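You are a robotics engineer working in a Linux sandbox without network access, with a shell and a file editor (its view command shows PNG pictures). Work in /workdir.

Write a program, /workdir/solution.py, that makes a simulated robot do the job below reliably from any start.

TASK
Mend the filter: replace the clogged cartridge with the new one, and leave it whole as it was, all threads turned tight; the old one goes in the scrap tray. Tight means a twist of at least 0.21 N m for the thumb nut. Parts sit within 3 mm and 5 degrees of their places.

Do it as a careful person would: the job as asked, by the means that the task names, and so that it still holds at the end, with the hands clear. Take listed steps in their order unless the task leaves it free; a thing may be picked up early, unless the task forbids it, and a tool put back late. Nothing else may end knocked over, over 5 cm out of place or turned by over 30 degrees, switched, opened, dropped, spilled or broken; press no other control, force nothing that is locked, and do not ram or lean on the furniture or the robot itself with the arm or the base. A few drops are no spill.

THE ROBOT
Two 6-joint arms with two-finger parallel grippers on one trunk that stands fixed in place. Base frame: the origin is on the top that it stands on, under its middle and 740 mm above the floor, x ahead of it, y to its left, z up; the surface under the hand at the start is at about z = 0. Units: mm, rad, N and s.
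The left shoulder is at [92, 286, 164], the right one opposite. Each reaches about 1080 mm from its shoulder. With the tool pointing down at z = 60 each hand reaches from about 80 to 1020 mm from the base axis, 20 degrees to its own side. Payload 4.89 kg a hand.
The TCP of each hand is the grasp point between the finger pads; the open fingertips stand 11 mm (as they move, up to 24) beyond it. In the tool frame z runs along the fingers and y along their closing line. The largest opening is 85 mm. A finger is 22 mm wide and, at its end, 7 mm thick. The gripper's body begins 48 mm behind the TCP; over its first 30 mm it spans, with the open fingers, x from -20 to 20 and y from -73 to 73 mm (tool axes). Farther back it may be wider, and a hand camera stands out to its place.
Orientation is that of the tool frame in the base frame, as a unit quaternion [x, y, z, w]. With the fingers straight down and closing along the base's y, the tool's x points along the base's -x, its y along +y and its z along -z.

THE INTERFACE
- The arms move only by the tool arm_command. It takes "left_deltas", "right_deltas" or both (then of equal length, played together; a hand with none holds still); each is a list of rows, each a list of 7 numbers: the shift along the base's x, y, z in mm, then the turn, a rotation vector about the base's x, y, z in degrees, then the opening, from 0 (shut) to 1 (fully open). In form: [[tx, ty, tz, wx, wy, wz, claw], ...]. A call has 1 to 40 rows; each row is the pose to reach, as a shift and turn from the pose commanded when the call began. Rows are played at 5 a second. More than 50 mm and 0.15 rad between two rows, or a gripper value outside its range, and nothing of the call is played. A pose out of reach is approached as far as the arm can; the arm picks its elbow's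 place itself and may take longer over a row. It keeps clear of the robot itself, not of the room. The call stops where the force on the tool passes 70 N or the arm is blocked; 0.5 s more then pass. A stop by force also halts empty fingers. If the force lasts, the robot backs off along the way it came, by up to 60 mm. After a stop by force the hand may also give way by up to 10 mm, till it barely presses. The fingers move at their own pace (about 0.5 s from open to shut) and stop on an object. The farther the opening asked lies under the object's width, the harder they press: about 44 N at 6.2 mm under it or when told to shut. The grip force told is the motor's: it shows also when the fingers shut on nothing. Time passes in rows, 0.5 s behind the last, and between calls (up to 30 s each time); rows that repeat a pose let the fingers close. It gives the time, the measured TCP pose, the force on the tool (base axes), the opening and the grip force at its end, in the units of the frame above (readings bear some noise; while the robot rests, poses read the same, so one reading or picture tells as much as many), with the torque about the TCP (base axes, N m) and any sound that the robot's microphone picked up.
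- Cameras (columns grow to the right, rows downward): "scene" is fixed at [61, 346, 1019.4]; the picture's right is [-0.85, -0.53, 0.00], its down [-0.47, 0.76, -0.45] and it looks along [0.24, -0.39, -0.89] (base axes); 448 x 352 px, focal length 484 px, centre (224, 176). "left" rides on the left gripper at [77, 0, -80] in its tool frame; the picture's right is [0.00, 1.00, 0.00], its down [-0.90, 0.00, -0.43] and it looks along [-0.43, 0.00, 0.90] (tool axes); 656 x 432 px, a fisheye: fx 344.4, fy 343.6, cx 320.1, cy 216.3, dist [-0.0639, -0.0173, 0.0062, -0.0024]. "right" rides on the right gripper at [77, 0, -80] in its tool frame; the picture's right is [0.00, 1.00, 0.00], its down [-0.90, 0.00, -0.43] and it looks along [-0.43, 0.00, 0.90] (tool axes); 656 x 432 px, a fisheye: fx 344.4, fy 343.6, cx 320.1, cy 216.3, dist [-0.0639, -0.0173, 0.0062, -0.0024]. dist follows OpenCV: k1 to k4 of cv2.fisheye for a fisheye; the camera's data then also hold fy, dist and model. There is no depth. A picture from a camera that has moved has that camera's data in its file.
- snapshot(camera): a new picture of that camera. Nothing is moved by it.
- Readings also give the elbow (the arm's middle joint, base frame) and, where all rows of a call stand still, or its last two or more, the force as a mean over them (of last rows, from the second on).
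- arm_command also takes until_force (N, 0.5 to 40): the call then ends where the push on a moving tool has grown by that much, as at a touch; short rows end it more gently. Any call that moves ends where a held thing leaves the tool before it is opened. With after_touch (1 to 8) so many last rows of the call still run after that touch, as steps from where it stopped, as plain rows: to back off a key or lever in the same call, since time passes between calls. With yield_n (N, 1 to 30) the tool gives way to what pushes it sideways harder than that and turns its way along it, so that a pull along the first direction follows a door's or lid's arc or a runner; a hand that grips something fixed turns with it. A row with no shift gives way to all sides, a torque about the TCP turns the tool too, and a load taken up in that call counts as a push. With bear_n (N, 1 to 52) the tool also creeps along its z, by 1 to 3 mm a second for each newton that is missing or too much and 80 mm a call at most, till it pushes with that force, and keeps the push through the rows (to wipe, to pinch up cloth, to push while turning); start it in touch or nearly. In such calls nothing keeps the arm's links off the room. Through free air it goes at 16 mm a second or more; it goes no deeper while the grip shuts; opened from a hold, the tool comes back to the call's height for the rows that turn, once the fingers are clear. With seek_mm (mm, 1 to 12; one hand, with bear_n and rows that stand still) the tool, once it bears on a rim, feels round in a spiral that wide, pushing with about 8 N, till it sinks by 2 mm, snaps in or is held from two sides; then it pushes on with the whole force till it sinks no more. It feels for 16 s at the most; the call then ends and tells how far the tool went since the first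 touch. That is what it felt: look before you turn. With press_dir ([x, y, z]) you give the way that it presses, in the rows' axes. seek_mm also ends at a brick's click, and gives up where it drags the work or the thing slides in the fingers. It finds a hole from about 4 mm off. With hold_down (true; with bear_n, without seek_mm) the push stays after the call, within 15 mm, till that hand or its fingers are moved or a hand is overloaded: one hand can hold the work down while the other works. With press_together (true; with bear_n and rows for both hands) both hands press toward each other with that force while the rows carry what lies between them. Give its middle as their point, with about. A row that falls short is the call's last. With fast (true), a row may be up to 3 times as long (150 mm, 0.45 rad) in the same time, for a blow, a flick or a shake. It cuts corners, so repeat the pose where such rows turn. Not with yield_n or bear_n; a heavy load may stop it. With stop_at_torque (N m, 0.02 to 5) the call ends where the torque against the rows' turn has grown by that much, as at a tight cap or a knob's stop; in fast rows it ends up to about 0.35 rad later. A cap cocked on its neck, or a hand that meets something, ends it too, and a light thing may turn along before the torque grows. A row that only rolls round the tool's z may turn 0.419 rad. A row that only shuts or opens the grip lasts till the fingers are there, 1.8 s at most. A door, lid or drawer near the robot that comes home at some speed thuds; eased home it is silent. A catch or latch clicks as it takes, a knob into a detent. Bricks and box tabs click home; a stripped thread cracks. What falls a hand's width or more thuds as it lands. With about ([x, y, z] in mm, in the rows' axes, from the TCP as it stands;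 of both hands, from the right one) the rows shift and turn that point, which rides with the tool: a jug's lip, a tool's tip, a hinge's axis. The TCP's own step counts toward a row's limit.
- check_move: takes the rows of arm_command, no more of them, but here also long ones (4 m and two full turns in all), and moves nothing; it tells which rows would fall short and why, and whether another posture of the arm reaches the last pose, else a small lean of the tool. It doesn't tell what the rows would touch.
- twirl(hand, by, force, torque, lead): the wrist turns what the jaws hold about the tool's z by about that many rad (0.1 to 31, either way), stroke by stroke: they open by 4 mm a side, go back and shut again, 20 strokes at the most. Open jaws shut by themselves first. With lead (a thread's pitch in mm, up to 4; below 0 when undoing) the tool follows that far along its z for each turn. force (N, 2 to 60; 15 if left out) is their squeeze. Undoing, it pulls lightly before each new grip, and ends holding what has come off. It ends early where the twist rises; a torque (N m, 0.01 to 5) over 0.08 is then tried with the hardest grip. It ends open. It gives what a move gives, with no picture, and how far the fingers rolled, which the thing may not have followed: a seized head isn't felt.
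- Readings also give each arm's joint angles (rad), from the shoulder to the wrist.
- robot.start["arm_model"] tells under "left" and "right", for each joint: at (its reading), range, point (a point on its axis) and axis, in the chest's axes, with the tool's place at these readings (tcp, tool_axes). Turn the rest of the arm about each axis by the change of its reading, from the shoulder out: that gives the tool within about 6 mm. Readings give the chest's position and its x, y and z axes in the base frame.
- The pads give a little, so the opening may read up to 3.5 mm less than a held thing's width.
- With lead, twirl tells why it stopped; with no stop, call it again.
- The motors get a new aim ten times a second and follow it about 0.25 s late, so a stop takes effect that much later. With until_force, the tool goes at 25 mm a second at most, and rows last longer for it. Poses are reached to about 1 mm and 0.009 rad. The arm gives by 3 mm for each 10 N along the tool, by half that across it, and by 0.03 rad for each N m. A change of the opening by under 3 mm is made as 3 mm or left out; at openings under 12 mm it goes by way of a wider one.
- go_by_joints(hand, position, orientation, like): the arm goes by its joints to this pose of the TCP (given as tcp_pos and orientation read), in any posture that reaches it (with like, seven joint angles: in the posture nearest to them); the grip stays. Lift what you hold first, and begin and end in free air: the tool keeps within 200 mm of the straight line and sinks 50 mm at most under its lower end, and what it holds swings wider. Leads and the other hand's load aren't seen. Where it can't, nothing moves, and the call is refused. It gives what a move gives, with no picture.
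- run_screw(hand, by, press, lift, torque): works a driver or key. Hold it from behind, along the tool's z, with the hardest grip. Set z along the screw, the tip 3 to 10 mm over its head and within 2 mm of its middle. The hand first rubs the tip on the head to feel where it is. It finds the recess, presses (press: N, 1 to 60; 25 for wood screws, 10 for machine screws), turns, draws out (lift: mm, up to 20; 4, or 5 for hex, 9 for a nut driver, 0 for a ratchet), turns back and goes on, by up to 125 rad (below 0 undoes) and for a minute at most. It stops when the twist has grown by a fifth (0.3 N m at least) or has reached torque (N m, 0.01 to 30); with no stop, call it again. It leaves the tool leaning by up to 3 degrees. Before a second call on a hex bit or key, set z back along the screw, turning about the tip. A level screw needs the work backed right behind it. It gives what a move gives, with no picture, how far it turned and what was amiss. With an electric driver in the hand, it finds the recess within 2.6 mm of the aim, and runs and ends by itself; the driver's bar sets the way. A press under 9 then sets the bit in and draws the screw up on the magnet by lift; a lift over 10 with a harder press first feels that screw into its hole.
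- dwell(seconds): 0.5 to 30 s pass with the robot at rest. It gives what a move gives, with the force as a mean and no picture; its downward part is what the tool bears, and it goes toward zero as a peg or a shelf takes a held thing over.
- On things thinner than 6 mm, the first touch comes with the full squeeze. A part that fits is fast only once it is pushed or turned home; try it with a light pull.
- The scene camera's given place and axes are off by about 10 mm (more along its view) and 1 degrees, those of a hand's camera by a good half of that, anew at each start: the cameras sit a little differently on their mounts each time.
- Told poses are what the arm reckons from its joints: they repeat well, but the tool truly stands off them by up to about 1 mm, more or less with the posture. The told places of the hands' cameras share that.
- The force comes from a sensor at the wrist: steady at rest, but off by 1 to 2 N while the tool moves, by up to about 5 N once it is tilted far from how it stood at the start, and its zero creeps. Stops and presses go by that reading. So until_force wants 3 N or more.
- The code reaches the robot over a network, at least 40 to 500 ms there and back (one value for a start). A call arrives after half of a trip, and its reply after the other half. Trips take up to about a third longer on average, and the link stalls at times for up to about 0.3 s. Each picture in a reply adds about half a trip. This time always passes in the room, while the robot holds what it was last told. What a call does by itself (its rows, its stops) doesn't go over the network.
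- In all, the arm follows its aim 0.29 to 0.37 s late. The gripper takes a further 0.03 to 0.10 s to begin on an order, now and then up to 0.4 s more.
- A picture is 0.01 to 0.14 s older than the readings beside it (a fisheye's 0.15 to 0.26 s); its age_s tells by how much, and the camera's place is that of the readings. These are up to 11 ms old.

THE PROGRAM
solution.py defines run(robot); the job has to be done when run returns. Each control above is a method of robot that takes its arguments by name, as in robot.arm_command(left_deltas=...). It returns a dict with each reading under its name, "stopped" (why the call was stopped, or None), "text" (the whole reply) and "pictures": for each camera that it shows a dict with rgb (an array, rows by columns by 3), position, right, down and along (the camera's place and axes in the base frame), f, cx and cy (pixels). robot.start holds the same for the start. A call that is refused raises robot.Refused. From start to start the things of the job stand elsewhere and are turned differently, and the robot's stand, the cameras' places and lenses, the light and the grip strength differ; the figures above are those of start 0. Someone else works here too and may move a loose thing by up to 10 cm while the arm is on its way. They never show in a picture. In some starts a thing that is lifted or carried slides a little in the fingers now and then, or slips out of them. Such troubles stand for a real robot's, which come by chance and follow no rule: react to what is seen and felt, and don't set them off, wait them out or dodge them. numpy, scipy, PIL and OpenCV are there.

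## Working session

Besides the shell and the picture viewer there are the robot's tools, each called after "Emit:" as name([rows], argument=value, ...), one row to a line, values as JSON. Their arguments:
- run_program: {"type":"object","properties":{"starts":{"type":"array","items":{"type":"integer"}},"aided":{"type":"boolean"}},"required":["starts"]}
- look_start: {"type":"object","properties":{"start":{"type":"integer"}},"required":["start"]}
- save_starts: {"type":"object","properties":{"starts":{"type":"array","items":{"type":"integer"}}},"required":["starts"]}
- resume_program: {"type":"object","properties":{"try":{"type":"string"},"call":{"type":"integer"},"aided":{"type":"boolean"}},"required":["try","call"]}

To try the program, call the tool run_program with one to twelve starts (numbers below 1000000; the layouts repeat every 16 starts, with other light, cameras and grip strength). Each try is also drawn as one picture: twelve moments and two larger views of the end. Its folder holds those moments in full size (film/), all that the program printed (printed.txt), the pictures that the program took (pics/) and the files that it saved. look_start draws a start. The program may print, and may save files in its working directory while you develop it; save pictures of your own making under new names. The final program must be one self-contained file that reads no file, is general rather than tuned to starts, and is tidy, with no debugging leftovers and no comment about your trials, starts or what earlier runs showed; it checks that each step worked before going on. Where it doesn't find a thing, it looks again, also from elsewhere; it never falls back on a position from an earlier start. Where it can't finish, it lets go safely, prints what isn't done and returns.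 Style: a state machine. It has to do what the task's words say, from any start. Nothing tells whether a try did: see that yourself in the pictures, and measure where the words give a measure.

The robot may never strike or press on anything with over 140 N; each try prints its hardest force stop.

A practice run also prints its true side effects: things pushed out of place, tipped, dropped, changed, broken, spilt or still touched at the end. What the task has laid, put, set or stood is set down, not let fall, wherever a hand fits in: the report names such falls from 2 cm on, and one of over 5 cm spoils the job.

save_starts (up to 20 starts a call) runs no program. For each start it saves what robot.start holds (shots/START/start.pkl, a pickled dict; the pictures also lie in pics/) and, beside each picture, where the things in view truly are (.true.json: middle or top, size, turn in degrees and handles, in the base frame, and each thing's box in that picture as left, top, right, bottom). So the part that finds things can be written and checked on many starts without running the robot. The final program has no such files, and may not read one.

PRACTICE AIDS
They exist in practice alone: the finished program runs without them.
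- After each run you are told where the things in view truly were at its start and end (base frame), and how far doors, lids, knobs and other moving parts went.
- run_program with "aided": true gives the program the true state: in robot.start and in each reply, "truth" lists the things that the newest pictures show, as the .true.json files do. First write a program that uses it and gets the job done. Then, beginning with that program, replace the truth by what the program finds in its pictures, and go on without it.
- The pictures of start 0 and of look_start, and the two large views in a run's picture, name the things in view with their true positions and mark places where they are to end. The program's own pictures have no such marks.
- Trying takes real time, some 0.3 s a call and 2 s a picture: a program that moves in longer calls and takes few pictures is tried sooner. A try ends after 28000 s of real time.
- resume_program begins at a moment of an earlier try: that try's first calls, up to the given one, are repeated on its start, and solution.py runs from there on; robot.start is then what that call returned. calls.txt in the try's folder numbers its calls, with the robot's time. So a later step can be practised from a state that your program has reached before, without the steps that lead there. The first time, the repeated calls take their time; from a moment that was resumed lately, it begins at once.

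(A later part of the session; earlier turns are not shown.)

```bash
cd /workdir; cat src/c_vision.py src/d_table.py src/e_hand.py
```

```text
# ---------------------------------------------------------------------------- seeing

def sample(image, pixels):
    flat = pixels.reshape(-1, 2).astype(np.float32)
    table = np.resize(flat, (len(flat) // 4096 + 1, 4096, 2) if len(flat) > 4096 else (1, max(len(flat), 1), 2))
    values = cv2.remap(image, table, None, cv2.INTER_LINEAR, borderMode=cv2.BORDER_CONSTANT)
    return values.reshape(-1, *image.shape[2:])[:len(flat)].reshape(*pixels.shape[:-1], *image.shape[2:])


def told_axes(picture):
    return Rotation.from_matrix(np.column_stack([picture[k] for k in ("right", "down", "along")])).as_matrix()


class Camera:
    """What is learnt about the hand camera: the error of its mount and the wood's tint in its light."""

    def __init__(self, picture, tcp, axes):
        self.to_tcp = (tcp - picture["position"]) @ told_axes(picture)
        self.to_tool = told_axes(picture).T @ axes
        self.mount = np.zeros(6)
        self.woods = []


class View:
    """One fisheye picture, with the hand's pose when it was taken."""

    def __init__(self, camera, picture, tcp, opening):
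        self.camera, self.picture, self.told = camera, picture, told_axes(picture)
        self.tcp, self.axes = tcp, self.told @ camera.to_tool
        rgb = picture["rgb"].astype(np.float32) / 255
        self.lab = cv2.GaussianBlur(cv2.cvtColor(rgb, cv2.COLOR_RGB2Lab), (0, 0), 0.8)
        self.open = np.zeros(rgb.shape[:2], np.float32)
        cv2.circle(self.open, (int(picture["cx"]), int(picture["cy"])), 322, 1.0, -1)
        self.open[:3] = self.open[-3:] = 0
        half, tip = opening / 2, fingertip(opening)
        finger = [(half, tip + 1), (half + 10, tip + 1), (half + 16, tip - 42), (half, tip - 42)]
        linkage = [(half - 2, tip - 40), (half + 24, tip - 36), (73, -66), (60, -90), (5, -90)]
        for side in (-1, 1):
            for outline, depth in ((finger, 12), (linkage, 20)):
                corners = [(x, side * y, z) for y, z in outline for x in (-depth, depth)]
                self.paint(self.open, self.tcp + np.array(corners) @ self.axes.T, 0.0)

        light = np.log(cv2.GaussianBlur(rgb, (0, 0), 1.2) + 0.02)
        tint = light[..., [0, 2]] - light[..., [1]]
        self.lit = light.mean(-1) > -2.4
        warm = (self.open > 0) & self.lit & (tint[..., 0] > tint[..., 1] + 0.25)
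        if warm.any():
            camera.woods.append(np.median(tint[warm], axis=0))
        self.tint = tint - np.median(camera.woods or [np.zeros(2)], axis=0).astype(np.float32)

    def eye(self, mount=None):
        mount = self.camera.mount if mount is None else mount
        return self.tcp + self.told @ (mount[:3] - self.camera.to_tcp)

    def project(self, points, mount=None):
        mount, lens = self.camera.mount if mount is None else mount, self.picture
        q = (points - self.eye(mount)) @ (self.told @ spin(*mount[3:]))
        r = np.maximum(np.hypot(q[..., 0], q[..., 1]), 1e-6)
        angle = np.minimum(np.arctan2(r, q[..., 2]), 1.4)
        scale = angle * np.polyval([*lens["dist"][::-1], 1.0], angle ** 2) / r
        return np.stack([lens["cx"] + lens["f"] * q[..., 0] * scale,
                         lens["cy"] + lens["fy"] * q[..., 1] * scale], -1)

    def paint(self, image, points, value, rim=0):
        """Fill the outline of a convex set of points."""
        hull = cv2.convexHull(np.round(self.project(points)).astype(np.int32))
        cv2.fillConvexPoly(image, hull, value)
        if rim:
            cv2.polylines(image, [hull], True, value, 2 * rim)

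    def likeness(self, tint, spread):
        stray = (((self.tint - np.float32(tint)) / np.float32(spread)) ** 2).sum(-1)
        return np.exp(-0.5 * stray) * self.lit * self.open

    def shows(self, point):
        return sample(self.open, self.project(point[None]))[0] > 0.99

    def wood(self):
        return cv2.medianBlur((self.likeness((0, 0), (0.05, 0.09)) > 0.25).astype(np.uint8), 7)

    def bare(self, points):
        """The share of the points in sight that show bare wood."""
        pixels = self.project(points)
        shown = sample(self.open, pixels) > 0.99
        return (sample(self.wood(), pixels)[shown].sum() + 1) / (shown.sum() + 1)

    def tinted(self, kind, spots):
        """How well the spots (last but one axis) show the kind's tint, from 0 to 1."""
        pixels = self.project(spots)
        shown = np.maximum(sample(self.open, pixels).sum(-1), 0.6 * spots.shape[-2])
        return sample(self.likeness(kind.tint, kind.spread), pixels).sum(-1) / shown

    def stands_out(self, kind, place, axes):
        """Whether the kind's tint ends at the thing's outline."""
        halo = np.zeros_like(self.open)
        points = place + kind.shape.cloud @ axes.T
        self.paint(halo, points, 1.0, rim=12)
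        self.paint(halo, points, 0.0, rim=4)
        return (halo * self.likeness(kind.tint, kind.spread)).sum() < 0.45 * (halo * self.open).sum()

    def outlined(self, points, directions):
        """How well the picture's edges run along the given ones (last but one axis), up to 1."""
        gx, gy = (cv2.Sobel(self.lab, cv2.CV_32F, *order, scale=0.125) for order in ((1, 0), (0, 1)))
        xx, yy, xy = (cv2.GaussianBlur((a * b).sum(-1), (0, 0), 1.5) for a, b in ((gx, gx), (gy, gy), (gx, gy)))
        grain = np.dstack([yy - xx, -2 * xy]) * (self.open / (xx + yy + 2.0))[..., None]
        pixels = self.project(points)
        tx, ty = np.moveaxis(unit(self.project(points + directions) - pixels), -1, 0)
        return (sample(grain, pixels) * np.stack([tx * tx - ty * ty, 2 * tx * ty], -1)).sum(-1).mean(-1)

    def match(self, points, directions, reach):
        """The best edge within reach pixels of each point: its place, normal and weight, and if it could show."""
        pixels = self.project(points)
        along = unit(self.project(points + 0.5 * directions) - pixels)
        normal = along[:, ::-1] * [1, -1]
        steps = np.arange(-reach - 1.5, reach + 1.6, 0.5)
        across = pixels[:, None] + steps[:, None] * normal[:, None]
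        profile = sum(sample(self.lab, across + k * along[:, None]) for k in (-1.5, 0, 1.5)) / 3
        slope = np.linalg.norm(profile[:, 2:] - profile[:, :-2], axis=2)
        slope *= sample(self.open, across[:, 1:-1]) > 0.99
        before, middle, after, steps = slope[:, :-2], slope[:, 1:-1], slope[:, 2:], steps[2:-2]
        peak = (middle > before) & (middle >= after) & (before > 0) & (after > 0)
        merit = peak * middle / (middle + 4) * np.exp(-0.5 * (steps / reach) ** 2)
        best = np.arange(len(merit)), merit.argmax(1)
        a, b, c = before[best], middle[best], after[best]
        offset = steps[best[1]] + 0.25 * np.clip((a - c) / np.minimum(a - 2 * b + c, -1e-6), -1, 1)
        shown = sample(self.open, pixels) > 0.99
        return pixels + offset[:, None] * normal, normal, shown * peak[best] * b * b / (b * b + 6), shown


@dataclass
class Sighting:
    kind: Kind
    place: np.ndarray
    axes: np.ndarray
    quality: float          # the share of the outline that is met by an edge
    evidence: float         # the points of the outline that are met, against those that aren't
    tinted: float
    mount: np.ndarray

    @property
    def sure(self):
        return self.quality > 0.36 and self.tinted > 0.5


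def fit(views, kind, place, axes, slack, mount_slack=(0,) * 6, reaches=(8, 6, 4, 3, 2, 2)):
    """Fit a thing's edges to the pictures.

    slack: how far it may shift along and turn about its own axes; mount_slack: the same for the camera.
    """
    sigma = np.array([*slack, *mount_slack], float)
    free = np.flatnonzero(sigma)
    prior = 4 / sigma[free] ** 2
    change = np.zeros(12)

    def pose(c):
        return place + axes @ c[:3], axes @ spin(*c[3:6]), views[0].camera.mount + c[6:]

    def misses(c):
        p, r, mount = pose(c)
        return np.concatenate([((view.project(p + points @ r.T, mount) - pixels) * normal).sum(1)
                               for view, points, pixels, normal, *_ in matches])

    camera, told = views[0].camera, views[0].camera.mount
    for reach in reaches:
        p, r, camera.mount = pose(change)
        matches = []
        for view in views:
            points, directions = kind.shape.edges((view.eye() - p) @ r)
            matches.append((view, points, *view.match(p + points @ r.T, directions @ r.T, reach), directions))
        camera.mount = told
        weight, shown, directions = (np.concatenate([m[k] for m in matches]) for k in (4, 5, 6))
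        miss = misses(change)
        slopes = np.column_stack([(misses(change + 0.05 * np.eye(12)[k]) - miss) / 0.05 for k in free])
        step = np.zeros(len(free))
        for _ in range(4):
            trust = weight / (1 + (3 * (miss + slopes @ step) / reach) ** 2) ** 2
            step = -np.linalg.solve(slopes.T @ (trust[:, None] * slopes) + np.diag(prior),
                                    slopes.T @ (trust * miss) + prior * change[free])
        change[free] += step
    p, r, mount = pose(change)
    ways = np.column_stack([directions[:, 0] ** 2, 1 - directions[:, 0] ** 2])
    met = weight * np.exp(-0.5 * misses(change) ** 2)
    quality = np.sqrt((met @ ways / np.maximum(shown @ ways, 0.4 * ways.sum(0))).prod())
    tinted = max(view.tinted(kind, p + kind.spots @ r.T) for view in views)
    return Sighting(kind, p, r, quality, (met - 0.3 * shown).sum(), tinted, mount)


def measure(view, kind, place, turn):
    """A thing's pose from close by; level and at the given height, unless the picture says otherwise."""
    roll = 0 if kind.round else 3
    flat = fit([view], kind, place, spin(z=turn), (6, 6, 0, 0, 0, roll))
    free = fit([view], kind, flat.place, flat.axes, (3, 3, 4, 0 if kind.tip else 3, 3, roll), reaches=(4, 3, 2, 2))
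    seen = flat if abs(free.place[2] - place[2]) < 2 and lean(free.axes) < 4 else free
    return seen if seen.sure else None


def around(centre, radius):
    """Places to try within radius of centre, at its height."""
    return centre + lattice((-radius, radius), (-radius, radius), (0, 0), step=2.5)


def guesses(view, kind, places, count=8):
    """The likeliest level poses of a thing at one of the places, best first."""
    core = kind.spots if kind.round else circle(5, kind.spots[:, 2].max(), 4)
    places = places[view.tinted(kind, places[:, None] + core[::1 + len(core) // 6]) > 0.3]
    points, directions = kind.shape.edges(1e4 * UP, step=4.0)
    top = points[:, 2] > (0 if kind.tip else kind.spots[0, 2] - 8)
    points, directions = (edge[top][::1 + top.sum() // 90] for edge in (points, directions))
    turns = np.array([spin(z=a) for a in np.linspace(0, kind.period, 1 if kind.round else 45, endpoint=False)])
    spots = np.einsum("tij,sj->tsi", turns, kind.spots)
    tinted = np.array([view.tinted(kind, places[:, None] + s) for s in spots])
    t, k = np.unravel_index(np.argsort(-tinted, axis=None)[:40000], tinted.shape)
    score = tinted[t, k] * view.outlined(places[k, None] + np.einsum("nij,sj->nsi", turns[t], points),
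                                         np.einsum("nij,sj->nsi", turns[t], directions))
    found = []
    while len(found) < count and score.size and score.max() > 0.05:
        best = score.argmax()
        found.append((places[k[best]], turns[t[best]]))
        score[apart(places[k], places[k[best]]) < 15] = 0
    return found


def sightings(view, kind, places):
    """Sure sightings of a thing at or near one of the places."""
    slack = (10, 10, 0, 0, 0, 0 if kind.round else 5)
    poses = guesses(view, kind, places)
    if kind.period == 360:      # its body may lie there the other way round
        middle = kind.shape.origin + kind.shape.axes[:, 2] * np.mean(kind.shape.drums[0][2:])
        poses += [(place + 2 * middle[0] * axes[:, 0], axes @ spin(z=180)) for place, axes in poses]
    seen = [fit([view], kind, *pose, slack, reaches=(5, 3, 2, 2)) for pose in poses]
    return [s for s in seen if s.sure and (s.quality > 0.6 or view.stands_out(kind, s.place, s.axes))]


def spot_filter(view, centre, radius):
    """Where the whole filter seems to stand in one picture; its height takes up the mount's error."""
    seen = [fit([view], FILTER, *guess, (15, 15, 15, 1, 1, 5), reaches=(12, 10, 8, 6, 4, 3, 2))
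            for guess in guesses(view, FILTER, around(centre, radius), count=2)]
    return max((s for s in seen if s.sure and s.quality > 0.5), key=lambda s: s.quality, default=None)


def gauge_filter(far, near, rough):
    """The filter's pose and the camera's mount, from pictures taken from all four sides."""
    seen = [spot_filter(view, rough.place * [1, 1, 0], 45) for view in near]
    if not all(seen):
        return None
    yokes = np.array([s.place + s.axes @ (185 * UP) for s in seen])
    centre = yokes.mean(0) * [1, 1, 0]
    errors = [(yoke - centre - 185 * UP) @ view.told for yoke, view in zip(yokes, near)]
    near[0].camera.mount = near[0].camera.mount - np.append(np.mean(errors, axis=0), [0, 0, 0])
    whole = fit(far + near, FILTER, centre, spin(z=wrap(heading(seen[0].axes), 180)), (3, 3, 0, 0, 0, 3),
                (4, 4, 4, 1, 1, 1), reaches=(8, 6, 4, 3, 3, 2, 2))
    return whole if whole.quality > 0.55 else None


# ---------------------------------------------------------------------------- room on the table

class Table:
    """A map of how high things stand. What hasn't been seen to be empty counts as tall."""
    CELL = 4.0
    TALL = 270.0
    X, Y = np.arange(-40, 760, CELL), np.arange(-480, 640, CELL)

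    def __init__(self):
        self.cells = np.stack(np.meshgrid(self.X, self.Y, [0.0], indexing="ij"), -1)[:, :, 0]
        self.ground = np.full(self.cells.shape[:2], self.TALL, np.float32)
        self.beyond, self.wall = np.zeros(self.ground.shape, bool), self.X[-1]

    def index(self, points):
        i = np.round((points[..., :2] - self.cells[0, 0, :2]) / self.CELL).astype(int)
        return tuple(np.moveaxis(np.clip(i, 0, np.subtract(self.ground.shape, 1)), -1, 0))

    def carve(self, view):
        """The space in front of bare wood is empty."""
        wood = cv2.erode(view.wood(), np.ones((3, 3), np.uint8)).astype(np.float32)
        for z in np.arange(0, self.TALL, 15):
            high = self.ground > z
            empty = sample(wood, view.project(self.cells[high] + z * UP)) > 0.99
            self.ground[high] = np.where(empty, z, self.ground[high])

    def find_edges(self):
        """Ahead the table ends at a wall. Past its left edge nothing stands, and nothing can be put."""
        bare = self.cells * (self.ground == 0)[..., None]
        self.wall, edge = (np.percentile(bare[..., axis].max(axis), 70) for axis in (0, 1))
        self.beyond = (self.cells[..., :2] > (self.wall - 16, edge - 16)).any(-1)
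        self.ground[self.beyond] = 1

    def grown(self, heights, margin):
        size = 2 * int(round(margin / self.CELL)) + 1
        return cv2.dilate(heights, cv2.getStructuringElement(cv2.MORPH_ELLIPSE, (size, size)))

    def distance_to(self, cells):
        return self.CELL * cv2.distanceTransform((~cells).astype(np.uint8), cv2.DIST_L2, 5)

    def stamp(self, points):
        heights = np.zeros_like(self.ground)
        np.maximum.at(heights, self.index(points), points[:, 2])
        return cv2.morphologyEx(heights, cv2.MORPH_CLOSE, np.ones((3, 3), np.uint8))

    def explain(self, points):
        """Take a known thing and its blind spots out of the ground map."""
        self.ground[self.grown(self.stamp(points), 20) > 0] = 0

    def block(self, points):
        """Keep off a spot where something unknown may stand."""
        self.ground = np.maximum(self.ground, self.stamp(points + 30 * UP))

    def fence(self, centre, radius):
        self.ground[apart(self.cells, centre) < radius] = self.TALL

    def heights(self, points):
        return np.maximum(self.ground, self.stamp(points))


# ---------------------------------------------------------------------------- moving

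class Trouble(Exception):
    """Something didn't go as it should."""


@dataclass(frozen=True)
class Pose:
    """The TCP's place, the hand's turn about the vertical and about its closing line, and its opening."""
    place: np.ndarray
    yaw: float = 0.0
    pitch: float = 0.0
    gap: float = 85.0

    @property
    def axes(self):
        return spin(z=self.yaw) @ spin(y=-self.pitch) @ np.diag([-1.0, 1.0, -1.0])

    @property
    def wrist(self):
        return self.place - 242 * self.axes[:, 2]

    def but(self, **changes):
        return replace(self, **changes)

    def raised(self, by):
        return self.but(place=self.place + by * UP)

    def at(self, z):
        return self.raised(z - self.place[2])

    def way_to(self, end, step, turn):
        shift, yaw, pitch = end.place - self.place, end.yaw - self.yaw, end.pitch - self.pitch
        count = int(np.ceil(max(1, np.linalg.norm(shift) / step, np.hypot(yaw, pitch) / turn)))
        return [Pose(self.place + s * shift, self.yaw + s * yaw, self.pitch + s * pitch, end.gap)
                for s in np.arange(1, count + 1) / count]


class Hand:
    """One arm, moved by absolute poses."""
    ROLL = 165.0            # how far the wrist may roll each way
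    QUICK_ROLL = 22.0       # a row that only rolls
    NEAREST = 220.0         # how near the wrist may come to the arm's base

    def __init__(self, robot, side):
        self.robot, self.side, self.reply = robot, side, robot.start
        model = robot.start["arm_model"][side]
        self.base = np.add(robot.start["chest position"], model["point"][0])
        self.aside = np.subtract(model["tcp"], model["point"][0]) @ model["axis"][1]
        self.aim = Pose(self.tcp)
        self.adrift = np.zeros(3, bool)
        self.adopt()

    def read(self, name):
        return np.array(self.reply[f"{self.side}_{name}"], float)

    @property
    def tcp(self):
        return self.read("tcp_pos")

    @property
    def axes(self):
        return Rotation.from_quat(self.read("orientation")).as_matrix()

    def swing(self, place):
        """The arm's heading with the hand at a place: there the wrist is in the middle of its roll."""
        x, y, _ = place - self.base
        return np.degrees(np.arctan2(y, x) - np.arcsin(np.clip(self.aside / np.hypot(x, y), -1, 1)))

    def unwound(self, pose):
        middle = self.swing(pose.place)
        return pose.but(yaw=middle + wrap(pose.yaw - middle))

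    def at_ease(self, pose):
        """Whether the wrist is clear of the arm's base and of the ends of its roll."""
        return apart(pose.wrist, self.base) > self.NEAREST and abs(pose.yaw - self.swing(pose.place)) < 150

    def adopt(self):
        """Take the measured pose for the commanded one, as the robot does after a stop."""
        self.aim_axes = self.axes
        yaw = heading(self.axes)
        ahead, _, up = spin(z=-yaw) @ self.axes[:, 2]
        self.aim = self.unwound(Pose(self.tcp, yaw, np.degrees(np.arctan2(ahead, -up)), self.aim.gap))

    def way(self, poses, step, turn):
        return [pose for a, b in zip([self.aim, *poses], poses) for pose in a.way_to(b, step, turn)]

    def rows(self, way):
        turns = Rotation.from_matrix([pose.axes @ self.aim_axes.T for pose in way]).as_rotvec(degrees=True)
        for before, turn in zip(turns, turns[1:]):      # go on past half a turn, not back
            if np.linalg.norm(turn - before) > 180:
                turn -= 360 * unit(turn)
        rows = [[*(pose.place - self.aim.place), *turn, pose.gap / 85] for pose, turn in zip(way, turns)]
        return {f"{self.side}_deltas": np.array(rows).tolist()}

    def reaches(self, *poses):
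        return "fall short" not in self.robot.check_move(**self.rows(self.way(poses, 100, 30)))["text"]

    def move(self, *poses, step=40.0, turn=7.5, rest=0, **guard):
        """Pass through the poses; true if the guard (a force or a torque) ended the move."""
        way = self.way(poses, step, turn) + [poses[-1]] * rest
        for first in range(0, len(way), 40):
            part = way[first:first + 40]
            self.reply = self.robot.arm_command(**self.rows(part), **guard)
            self.aim, self.aim_axes = part[-1], part[-1].axes
            stop = self.reply["stopped"] or ("out of reach" if "out of reach" in self.reply["text"] else "")
            if "until_force" in guard and "asked" in stop:
                self.aim, self.adrift[2] = self.aim.at(self.tcp[2]), True
                return True
            if stop:
                self.adopt()
                if "asked" in stop:
                    return True
                self.adrift[:] = True
                raise Trouble(stop)
        return False

    def feel_down(self, z):
        """Come straight down, slowly; true at a touch."""
        return self.move(self.aim.at(z), step=8, rest=1, until_force=7)

    def rise(self, z):
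        """Go straight up, gently at first, and make good in free air what a stop has left unknown."""
        gentle = self.aim.way_to(self.aim.at(min(z, self.aim.place[2] + 30)), 10, 1)
        self.move(*gentle, self.aim.at(z), step=25, rest=1)
        self.aim = self.aim.but(place=np.where(self.adrift, self.tcp, self.aim.place))
        self.adrift[:] = False

    def set_gap(self, gap):
        self.move(self.aim.but(gap=gap), rest=2)

    def bear(self, way, **push):
        """Keep up a push along the way; the robot chooses where exactly the hand ends."""
        self.reply = self.robot.arm_command(**self.rows(way), **push)
        self.adopt()
        self.adrift[:] = True

    def grips(self, hold):
        return self.aim.gap == 0 and abs(self.read("opening") - hold.width) < 4

    def twists(self, poses):
        """The torque about the vertical, read as each of the poses is reached."""
        for pose in poses:
            self.move(pose)
            yield self.read("moment")[2]
```

```bash
cd /workdir; cat src/f_plan.py
```

```text
# ---------------------------------------------------------------------------- planning

@dataclass(frozen=True)
class Hold:
    """How a thing sits in the fingers."""
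    angle: float            # the hand's yaw less the thing's turn
    pitch: float            # the hand's pitch when the thing rests
    offset: np.ndarray      # the thing's foot in the tool's frame
    width: float
    gap: float

    @classmethod
    def plain(cls, kind, angle, lean=0.0, along=0.0):
        """The usual hold, or one that leans from it or lies farther along a fallen thing.

        A fallen thing is taken so that a quarter turn of the hand can right it.
        """
        pitch = lean + (0 if not kind.tip else 30 if angle else -60)
        pads = np.array([along, 0, kind.grip - kind.pads])
        if kind.tip:        # the fingers' corners have to clear the table before and after that turn
            pads = np.maximum(pads, [16 + kind.shape.cloud[:, 0].min(), 0, 18])
        else:
            pads[2] += np.abs(spin(y=pitch)[2]) @ [11, 0, 12] - 12
        return cls(angle, pitch, kind.pads * UP - pads @ Pose(UP, angle, pitch).axes, kind.width, kind.gap)

    @property
    def axes(self):
        """The tool's axes in the thing's frame."""
        return Pose(UP, self.angle, self.pitch).axes

    def pose(self, place, turn):
        pose = Pose(place, turn + self.angle, self.pitch, self.gap)
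        return pose.but(place=place - pose.axes @ self.offset)


@dataclass(eq=False)
class Thing:
    name: str
    upright: Kind
    seat: np.ndarray = None         # its place in the filter
    place: np.ndarray = None        # where it was last seen or put
    turn: float = 45.0
    tip: float = 0.0
    hold: Hold = None
    barred: tuple = ()              # the hand's poses that have failed where it is now
    in_the_way: bool = False
    fell: bool = False              # it has dropped, and not been set down since

    @property
    def kind(self):
        return tipped(self.upright, self.tip)

    def cloud(self):
        return self.place + self.kind.shape.cloud @ spin(z=self.turn).T

    def footprint(self, place, turn):
        return place + (self.kind.shape.cloud * [1, 1, 0]) @ spin(z=turn).T

    def cloud_in_hand(self):
        return self.hold.offset + self.kind.shape.cloud @ self.hold.axes

    def grasp_pose(self):
        return self.hold.pose(self.place, self.turn)

    def allows(self, pose):
        return all(abs(wrap(pose.yaw - bad.yaw)) + 3 * abs(pose.pitch - bad.pitch) > 50 for bad in self.barred)

    def move_to(self, place, turn):
        if self.place is not None and np.linalg.norm(place - self.place) > 10:
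            self.barred, self.in_the_way = (), False
        self.place, self.turn = place, turn

    def note(self, seen):
        self.tip, period = seen.kind.tip, seen.kind.period
        self.move_to(seen.place, self.turn + (period and wrap(heading(seen.axes) - self.turn, period)))

    def righted(self):
        """The held thing once the hand has turned it up to its next rest, or as far towards that as it can."""
        rest = max(tip for tip in (0, *self.upright.rests) if tip < self.tip)
        after, hold = replace(self, tip=max(rest, self.tip - 95)), self.hold
        turned = replace(hold, pitch=hold.pitch + (self.tip - after.tip) * (-1 if hold.angle else 1))
        shift = self.kind.shape.origin @ hold.axes - after.kind.shape.origin @ turned.axes
        return replace(after, hold=replace(turned, offset=hold.offset + shift))


WRIST, FOREARM = disc(50, -54), disc(60, -66)       # the undersides of their housings


@cache
def underside(gap):
    """The fingers, their knuckles, the gripper's body and its camera, seen from below in the tool's frame."""
    half, tip = gap / 2, fingertip(gap)
    plates = [((-11, 11), (half, half + 12), tip), ((-18, 18), (half, half + 28), tip - 36),
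              ((-20, 20), (0, 73), -48), ((40, 105), (0, 28), -65)]
    side = np.vstack([lattice(x, y, (z, z), step=6) for x, y, z in plates])
    return np.vstack([side, side * [1, -1, 1], disc(43, -78), *(circle(43, z, 40) for z in range(-98, -200, -20))])


class Planner:
    """Chooses poses that keep the hand and its load clear of the given obstacles and of all else on the table."""

    def __init__(self, hand, table, obstacles, load):
        self.hand, self.table, self.load = hand, table, load
        self.heights = table.heights(obstacles)
        last_resort = np.minimum(self.heights, STUD_TOP + 6) * (self.heights > 34)     # low things can be felt for
        self.layers = [table.grown(last_resort, 4), *(table.grown(self.heights, margin) for margin in (4, 8, 16))]

    def body(self, pose):
        """The underside of the hand, of the wrist's three housings and of the forearm's end."""
        ahead, side, _ = spin(z=self.hand.swing(pose.wrist)).T
        middle = pose.wrist + 100 * unit(np.cross(side, pose.axes[:, 2]))
        forearm = [middle + 127 * side + along * (UP - ahead) for along in (0, 50, 100, 150)]
        arm = np.vstack([at + WRIST for at in (pose.wrist, middle, middle + 64 * side)] + [at + FOREARM for at in forearm])
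        arm = arm[(arm[:, 0] > 170) | (arm[:, 2] < STUD_TOP)]       # the robot keeps clear of itself
        return np.vstack([pose.place + underside(pose.gap) @ pose.axes.T, arm])

    def room(self, pose):
        """How many of the margins the pose keeps."""
        points = self.body(pose)
        index = self.table.index(points)
        if points[:, 0].max() > self.table.wall - 10:
            return 0
        return sum((layer[index] < points[:, 2]).all() for layer in self.layers)

    def upright(self, pose):
        """The pose without its lean. Close to the arm's base the tool has to swing out under the wrist."""
        cramped = apart(pose.place, self.hand.base) < Hand.NEAREST
        return pose.but(pitch=0, place=pose.wrist if cramped else pose.place)

    def route(self, end):
        """The way over everything to above a pose: straight up, across with the hand upright, and into its lean."""
        start = self.hand.aim
        route = [start, self.upright(start), self.upright(end), end]
        height = 0.0
        for pose in (p.at(0) for a, b in zip(route, route[1:]) for p in (a, *a.way_to(b, 16, 10))):
            points = np.vstack([*(self.body(pose.but(gap=gap)) for gap in (0, 85)), pose.place + self.load @ pose.axes.T])
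            under = np.maximum(self.layers[-1][self.table.index(points)], STUD_TOP)
            height = max(height, (under + 15 - points[:, 2]).max())
        start_height, end_height = (max(height, pose.place[2]) for pose in (start, end))
        return [pose.at(z) for pose, z in zip(route, (start_height, start_height, end_height, end_height))]

    def in_reach(self, pose, leeway=0.0):
        """Whether the hand can get to the pose, with so much to spare towards the other arm."""
        if not self.room(pose):
            return False
        way = [*self.route(pose), pose]
        return self.hand.reaches(*way, *(p.but(place=p.place - [0, leeway, 0]) for p in (pose, way[-2])))

    def best(self, thing, place, options):
        """Of (drawback, hold, turn) options at a place, the hold and turn that serve best and are in reach."""
        rated = []
        for drawback, hold, turn in options:
            pose = self.hand.unwound(hold.pose(place, turn))
            room = self.hand.at_ease(pose) and self.room(pose)
            if room:
                rated.append(((room == 1, drawback, -room), pose, hold, turn))
        rated.sort(key=lambda entry: entry[0])
        return next(((hold, turn) for _, pose, hold, turn in rated[:30] if self.in_reach(pose)), None)

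    @staticmethod
    def turns(kind, turn):
        """The turns that are as good as the given one, the nearest first."""
        step = 15 if kind.round else 360 if kind.tip else kind.period
        return [turn + wrap(more) for more in sorted(range(0, 360, step), key=lambda more: abs(wrap(more)))]

    def grasp(self, thing):
        """A hold for the thing where it rests, and the thing's turn to go with it."""
        kind = thing.kind
        angles, leans, shifts = (0,) if kind.round else (-90,), (0, -10, 10, -20, 20, -35, 35), (0,)
        if kind.tip:
            angles, leans = (180, 0), (*leans, -50, 60)
            shifts = np.arange(0, min(kind.shape.cloud[:, 0].min() + 16, -1), -22)
        holds = [(abs(lean) - shift / 3, Hold.plain(kind, angle, lean, shift))
                 for angle in angles for lean in leans for shift in shifts]
        return self.best(thing, thing.place, [
            (drawback, hold, turn) for turn in self.turns(kind, thing.turn) for drawback, hold in holds
            if -72 < hold.pitch < 45 and thing.allows(hold.pose(thing.place, turn))])

    def clearances(self):
        """Maps of the distance to the nearest thing, and to the nearest tall one or the end of the easy reach."""
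        free, open_air = (self.table.distance_to(self.table.beyond | (self.heights > z)) for z in (0, 60))
        return free, np.minimum(open_air, 330 - abs(apart(self.table.cells, self.hand.base) - 510))

    def drag(self, thing):
        """Where shut fingers can press on a fallen thing, and where they then go to pull and roll it into the open."""
        cloud, axes = thing.kind.shape.cloud, spin(z=thing.turn)
        top = thing.place + axes @ [cloud[:, 0].mean(), 0, cloud[:, 2].max()]
        spine = top + np.outer(np.linspace(-0.35, 0.35, 8) * np.ptp(cloud[:, 0]), axes[:, 0])
        shifts = lattice((-300, 300), (-16, 16), (0, 0), step=16)
        lanes = spine + (shifts @ axes.T)[:, None, None] * np.linspace(0, 1, 30)[:, None, None]
        free, open_air = (distance[self.table.index(lanes)].min(-1) for distance in self.clearances())
        gain = np.minimum(open_air[:, -1], 110) - open_air[:, 0] - 0.1 * abs(shifts[:, 0])
        gain[free.min(1) < np.minimum(free[:, 0], 14)] = 0
        presses = [Pose(top, thing.turn + side, pitch, 0) for pitch in (0, -15, 15, -30, 30) for side in (-90, 90)]
        presses = [self.hand.unwound(pose.but(place=top - fingertip(0) * pose.axes[:, 2])) for pose in presses]
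        for k, press in product(np.argsort(-gain)[:(gain > 4).sum()], filter(self.in_reach, presses)):
            # across its axis it rolls, so there the fingers have to go twice as far
            start, end = (press.but(place=press.place + axes @ (shifts[k] * s)) for s in ([0, -0.5, 0], [1, 1.5, 0]))
            if all(self.hand.at_ease(pose) and self.room(pose) for pose in start.way_to(end, 10, 1)) and self.in_reach(end):
                return start, end
        return None

    def landing(self, thing, place, turn):
        """The place and turn at which the held thing can be put down there."""
        option = self.best(thing, place, [(0, thing.hold, turn) for turn in self.turns(thing.kind, turn)])
        return option and (place, option[1])

    def parking(self, thing, spare):
        """A roomy place and turn on the table, well within reach, with little to fall on along the way there.

        The screen falls over most easily and needs the most room; with spare, the roomiest spot is left for it.
        """
        table, kind, near = self.table, thing.kind, thing.seat
        if not -72 < thing.hold.pitch < 45:
            return None
        holds = thing.hold, Hold.plain(kind, thing.hold.angle)
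        free, open_air = self.clearances()
        spots = table.cells[free > 30][::5]
        spots = spots[abs(apart(spots, self.hand.base) - 530) < 200]
        if thing.in_the_way:
            spots = spots[apart(spots, thing.place) > 120]
        air = np.minimum(open_air, free + 70)[table.index(spots)]
        way = near + (spots - near)[:, None] * np.linspace(0, 1, 40)[:, None]
        cost = apart(spots, near) * (0.08 + 0.2 * (free[table.index(way)] < 25).mean(1))
        cost -= air * (1.0 if kind is SCREEN else 0.3)
        if spare:
            cost += np.maximum(160 - apart(spots, spots[air.argmax()]), 0)
        foot = np.unique(np.round(kind.shape.cloud / 6) * [6, 6, 0], axis=0)
        turns = np.arange(-180, 180, 15.0)
        clear = np.array([free[table.index(spots[:, None] + foot @ spin(z=turn).T)].min(1) for turn in turns])
        roll = abs(wrap(turns + thing.hold.angle - self.hand.swing(near)))[:, None]
        merit = np.where(clear > 12, 1.5 * np.minimum(clear, 60) - cost - 0.02 * roll, -np.inf)
        order = list(zip(*np.unravel_index(np.argsort(-merit, axis=None)[:30000], merit.shape)))
        for margins, (t, k) in product((4, 2), order):
            if np.isinf(merit[t, k]):
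                continue
            poses = [self.hand.unwound(hold.pose(spots[k], turns[t])) for hold in holds]
            if all(self.hand.at_ease(pose) and self.room(pose) >= margins for pose in poses):
                if all(self.in_reach(pose, leeway=20) for pose in poses[:2 if kind.tip else 1]):
                    return spots[k], turns[t]
                merit[np.ix_(abs(wrap(turns - turns[t])) < 50, apart(spots, spots[k]) < 60)] = -np.inf
        return None
```

```bash
cd /workdir; sed -n 1,290p src/g_job.py
```

```text
# ---------------------------------------------------------------------------- the job

class Goal(Enum):
    TABLE = "set aside"
    TRAY = "put in the scrap tray"
    SEAT = "fitted"
    TIGHT = "turned tight"


class State(Enum):
    SURVEY = auto()
    GAUGE = auto()
    TAKE_STOCK = auto()
    LOCATE = auto()
    SEARCH = auto()
    DRAG = auto()
    MAKE_ROOM = auto()
    GRIP = auto()
    UNSCREW = auto()
    CARRY = auto()
    PUT_DOWN = auto()
    SCREW = auto()
    TIGHTEN = auto()
    NEXT_STEP = auto()
    INSPECT = auto()
    RECOVER = auto()
    GIVE_UP = auto()
    DONE = auto()


LOOKOUTS = [np.array([x, y, 380.0]) for x, y in ((380, 300), (270, 160), (230, -40), (370, -130))]
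STOWED = Pose(np.array([420.0, -480.0, 420.0]))
HOVER = 70.0                # the height over a grasp from which a thing is measured
THREAD = 6.5                # a nut's travel on its stud
STROKE_LEAD = 2 * Hand.ROLL / 360       # the thread's pitch is 1 mm
NUT_LOOSE = 37.0            # the opening that clears a nut between strokes
TIGHT = 0.35                # N m; 0.21 is asked, the rest covers the sensor's noise
MOST_TROUBLES, MOST_STATES = 6, 120      # in one step


class Job:
    """The state machine. Each state is the method of its name, and returns the next state."""

    def __init__(self, robot):
        self.refused = robot.Refused
        self.hand, self.idle_hand = Hand(robot, "left"), Hand(robot, "right")
        self.snapshot = lambda: robot.snapshot(camera="left")["pictures"]["left"]
        self.camera = Camera(robot.start["pictures"]["left"], self.hand.tcp, self.hand.axes)
        self.table = Table()
        self.filter, self.frame, self.views = None, np.zeros((0, 3)), []

        nuts = [Thing(f"{name} thumb nut", NUT, np.array([0, side * STUD_Y, 185]))
                for name, side in (("left", 1), ("right", -1))]
        shell = [Thing("yoke", YOKE, 173 * UP), Thing("bell", BELL, 24 * UP),
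                 Thing("screen", SCREEN, 24 * UP), Thing("end cap", CAP, 104 * UP)]
        self.old, self.new = Thing("clogged cartridge", CLOGGED, 24 * UP), Thing("new cartridge", NEW, 24 * UP)
        self.tray = Thing("scrap tray", TRAY)
        self.parts = [*nuts, *shell, self.old]
        self.things = [*self.parts, self.new, self.tray]
        self.steps = [(thing, Goal.TABLE) for thing in nuts + shell]
        self.steps += [(self.old, Goal.TRAY), (self.new, Goal.SEAT)]
        self.steps += [(thing, Goal.SEAT) for thing in reversed(nuts + shell)]
        self.steps += [(nuts[k], Goal.TIGHT) for k in (1, 0, 1)] + [(self.old, Goal.TRAY)]

        self.started = False        # all things have been found
        self.holding = False        # the step's thing hangs in the fingers
        self.regrip = False         # it has to be set aside and taken anew
        self.landing = None         # place and turn of the descent to come
        self.lookouts = None        # what is left of the current search
        self.troubles, self.states = [], 0

    def run(self):
        state = State.SURVEY
        while state is not State.DONE:
            self.states += 1
            try:
                state = getattr(self, state.name.lower())()
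            except (Trouble, self.refused) as trouble:
                self.troubles.append(str(trouble))
                state = State.RECOVER
            if state is not State.DONE and (len(self.troubles) > MOST_TROUBLES or self.states > MOST_STATES):
                state = State.GIVE_UP

    # ---- helpers

    @property
    def thing(self):
        return self.steps[0][0]

    @property
    def goal(self):
        return self.steps[0][1]

    def others(self, thing):
        return [other for other in self.things if other is not thing and other.place is not None]

    def obstacles(self):
        return np.vstack([self.frame, *(other.cloud() for other in self.others(self.thing))])

    def planner(self):
        return Planner(self.hand, self.table, self.obstacles(), self.load())

    def parking(self, thing):
        spare = any(other.upright is SCREEN and other.place[2] > 10 for other in self.others(self.thing))
        return self.planner().parking(thing, spare)

    def load(self):
        return self.thing.cloud_in_hand()[::7] if self.holding else np.zeros((0, 3))

    def lift_clear(self, towards=None):
        """Rise to the height at which the hand can cross to a pose, and tell the rest of the way."""
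        top, *rest = self.planner().route(towards or self.hand.aim)
        if top.place[2] > self.hand.aim.place[2] + 1:
            self.hand.rise(top.place[2])
        return rest

    def cross(self, pose):
        """Go over everything to above a pose."""
        self.hand.move(*(p.but(gap=0 if self.holding else pose.gap) for p in self.lift_clear(pose)), rest=1)
        self.check_grip()

    def go(self, pose):
        """Bring the empty hand to a pose, from above."""
        hand = self.hand
        if apart(pose.place, hand.aim.place) > 6 or abs(pose.yaw - hand.aim.yaw) + abs(pose.pitch - hand.aim.pitch) > 5:
            self.cross(pose)
        elif pose.place[2] > hand.aim.place[2] + 1:
            hand.rise(pose.place[2])
        level = pose.at(hand.aim.place[2])
        if apart(level.place, hand.aim.place) + abs(level.yaw - hand.aim.yaw) + abs(level.gap - hand.aim.gap) > 0.1:
            hand.move(level, rest=1)
        if pose.place[2] < hand.aim.place[2] - 1 and hand.feel_down(pose.place[2]):
            raise Trouble(f"the hand met something on its way to the {self.thing.name}")

    def check_grip(self):
        if self.holding and not self.hand.grips(self.thing.hold):
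            raise Trouble(f"the {self.thing.name} has left the fingers")

    def look(self):
        return View(self.camera, self.snapshot(), self.hand.tcp, float(self.hand.read("opening")))

    def look_from(self, pose):
        self.cross(pose)
        return self.past_load(self.look())

    def past_load(self, view):
        if self.holding:
            view.paint(view.open, view.tcp + self.load() @ view.axes.T, 0.0, rim=6)
        return view

    def spot(self, thing, views):
        """Note where the pictures agree on showing a thing."""
        if self.started and thing is not self.tray:
            seen = [s for view in views for s in self.strays(thing, view)]
        else:
            seen = [s for view in views for s in sightings(view, thing.kind, around(view.tcp * [1, 1, 0], 330))]

        def votes(one):
            credit = 1.0 if self.table.ground[self.table.index(one.place)] < 170 else 0.3
            near = [s for s in seen if s.kind is one.kind and apart(s.place, one.place) < 12] if len(views) > 1 else []
            return credit * sum(s.quality * s.tinted * max(s.evidence, 1) for s in (one, *near))

        if seen:
            thing.note(max(seen, key=votes))
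        return bool(seen)

    def strays(self, thing, view):
        """Sightings of a part in the filter, or standing or fallen where nothing else is known to be."""
        upright, table = thing.upright, self.table
        places = around(view.tcp * [1, 1, 0], 330)
        taken = (table.stamp(self.obstacles()) > 10) | (table.ground > 170) | table.beyond
        places = places[~taken[table.index(places)]]
        seen = sightings(view, upright, around(thing.seat, 70 if upright is NUT else 30))
        seen += sightings(view, upright, places)
        if upright.tint == TRAY.tint:       # the tray and the filter's foot can pass for a fallen grey part
            for cloud in (self.tray.cloud(), self.frame[self.frame[:, 2] < 10]):
                view.paint(view.open, cloud, 0.0, rim=1)
        seen += [s for tip in upright.rests for s in sightings(view, tipped(upright, tip), places)]
        twins = [other.place for other in self.others(thing) if other.upright is upright]
        return [s for s in seen if all(np.linalg.norm(s.place - place) > 20 for place in twins)]

    def hunt(self, thing):
        """Look for a thing from one place after another: round the hand first, then over the whole table."""
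        hand = self.hand
        if self.lookouts is None:
            here = hand.aim.at(320).place
            poses = [(here, turn) for turn in (0, 120, -120)] + [(p, 0) for p in here + circle(130, 0, 4)]
            poses += [(p, turn) for turn in (0, -100) for p in LOOKOUTS]
            self.lookouts = (Pose(place, hand.swing(place) + turn) for place, turn in poses)
        for pose in self.lookouts:
            if self.planner().in_reach(pose) and self.spot_from(pose, thing):
                above = hand.unwound(pose.but(place=thing.place).at(300))       # both ends of a fallen thing show from there
                if not (thing.tip and self.planner().in_reach(above)) or self.spot_from(above, thing):
                    return
        raise Trouble(f"the {thing.name} is nowhere to be seen")

    def spot_from(self, pose, thing):
        view = self.look_from(pose)
        self.table.carve(view)
        return self.spot(thing, [view])

    def on_stud(self, thing):
        return thing.kind is NUT and apart(thing.place, thing.seat) < 3 and thing.place[2] > thing.seat[2] - 4

    def in_tray(self, place, rim):
        x, y, z = (place - self.tray.place) @ spin(z=self.tray.turn)
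        return abs(x) < 63 - rim and abs(y) < 53 - rim and z < 8

    def arrived(self, view, seen):
        """Whether the step's thing is seen to stand where the step wants it."""
        thing, place = self.thing, seen.place
        if lean(seen.axes) > 5 or thing.in_the_way or (thing.fell and self.goal is not Goal.TABLE):
            return False
        if self.goal is Goal.TRAY:
            view.paint(view.open, thing.cloud(), 0.0, rim=3)
            return self.in_tray(place, 24) and view.bare(place + circle(34, 0, 40)) < 0.5
        if thing.tip:
            return False
        if self.goal is Goal.TABLE:
            return place[2] < 3 and not self.in_tray(place, 0)
        square = thing.kind.round or abs(wrap(thing.turn - heading(self.filter.axes), 180)) < 4
        return square and apart(place, thing.seat) < 3 and abs(place[2] - thing.seat[2]) < 3

    def gauge_hold(self, view):
        """Measure how the held thing has slid or tipped in the fingers; false if it can't be made out."""
        thing, hold, axes = self.thing, self.thing.hold, self.hand.aim.axes
        level = spin(z=self.hand.aim.yaw)
        own = level @ spin(z=-hold.angle)
        slack = np.array([0.5, 3, 5, 2, 0, 0.5] if hold.angle % 180 else [3, 0.5, 5, 0, 2, 0])
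        foot, reaches = view.tcp + axes @ hold.offset, (14, 10, 8, 6, 4, 3, 2, 2)
        seen = fit([view], thing.kind, foot, own, slack, reaches=reaches)
        ahead, _, up = seen.axes[:, 2] @ level
        tip = np.degrees(np.arctan2(ahead, up))
        if abs(tip) < 3.5:
            seen, tip = fit([view], thing.kind, foot, own, slack * [1, 1, 1, 0, 0, 0], reaches=reaches), 0.0
        if seen.quality < 0.28:
            return False
        slid = (seen.place - foot) @ axes
        slid[abs(slid) < (2.5, np.inf, 1.2)] = 0        # no more than the measure's own error
        thing.hold = replace(hold, pitch=self.hand.aim.pitch + tip, offset=hold.offset + slid)
        return True

    def foot(self):
        return self.hand.tcp + self.hand.aim.axes @ self.thing.hold.offset

    def let_go(self):
        self.hand.set_gap(self.thing.hold.gap if self.thing.hold else 85)
        self.holding = self.regrip = False

    def wind_back(self, z, yaw):
        """Let go of the nut on its stud, and roll the wrist to where the next stroke begins."""
        hand = self.hand
        loose = Pose(self.thing.seat, hand.aim.yaw, gap=NUT_LOOSE).at(z)
        hand.move(hand.aim.but(gap=NUT_LOOSE), loose, loose.but(yaw=yaw), turn=hand.QUICK_ROLL, rest=2)

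    def pinch(self):
        self.hand.set_gap(0)
        if not self.hand.grips(self.thing.hold):
            raise Trouble(f"the {self.thing.name} isn't between the fingers")

    # ---- states

    def survey(self):
        """Stow the other arm, look over the table and find the filter."""
        self.idle_hand.move(STOWED)
        yaw = (0, -50, 50)[len(self.troubles) % 3]
        self.views = [self.look_from(Pose(place, yaw)) for place in LOOKOUTS]
        seen = [spot_filter(view, view.tcp * [1, 1, 0], 330) for view in self.views]
        self.filter = max(filter(None, seen), key=lambda s: s.quality, default=None)
        if not self.filter:
            raise Trouble("the filter is nowhere to be seen")
        return State.GAUGE

    def gauge(self):
        """Look at the filter from four sides: that gives its pose and the error of the camera's mount."""
        hand, near = self.hand, []
        over = Pose(self.filter.place).at(270)
        self.cross(over)
        hand.move(over)
        for turn in (-135, -45, 45, 135):
            hand.move(over.but(yaw=hand.swing(over.place) + turn), turn=hand.QUICK_ROLL, rest=1)
            near.append(self.look())
        whole = gauge_filter([view for view in self.views if view.shows(self.filter.place + 185 * UP)], near, self.filter)
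        if not whole:
            self.camera.mount = np.zeros(6)
            raise Trouble("the filter can't be made out from close by")
        self.filter, self.camera.mount = whole, whole.mount
        self.frame = whole.place + FRAME.cloud @ whole.axes.T
        for thing in (*self.parts, self.new):
            thing.seat = whole.place + whole.axes @ thing.seat
```

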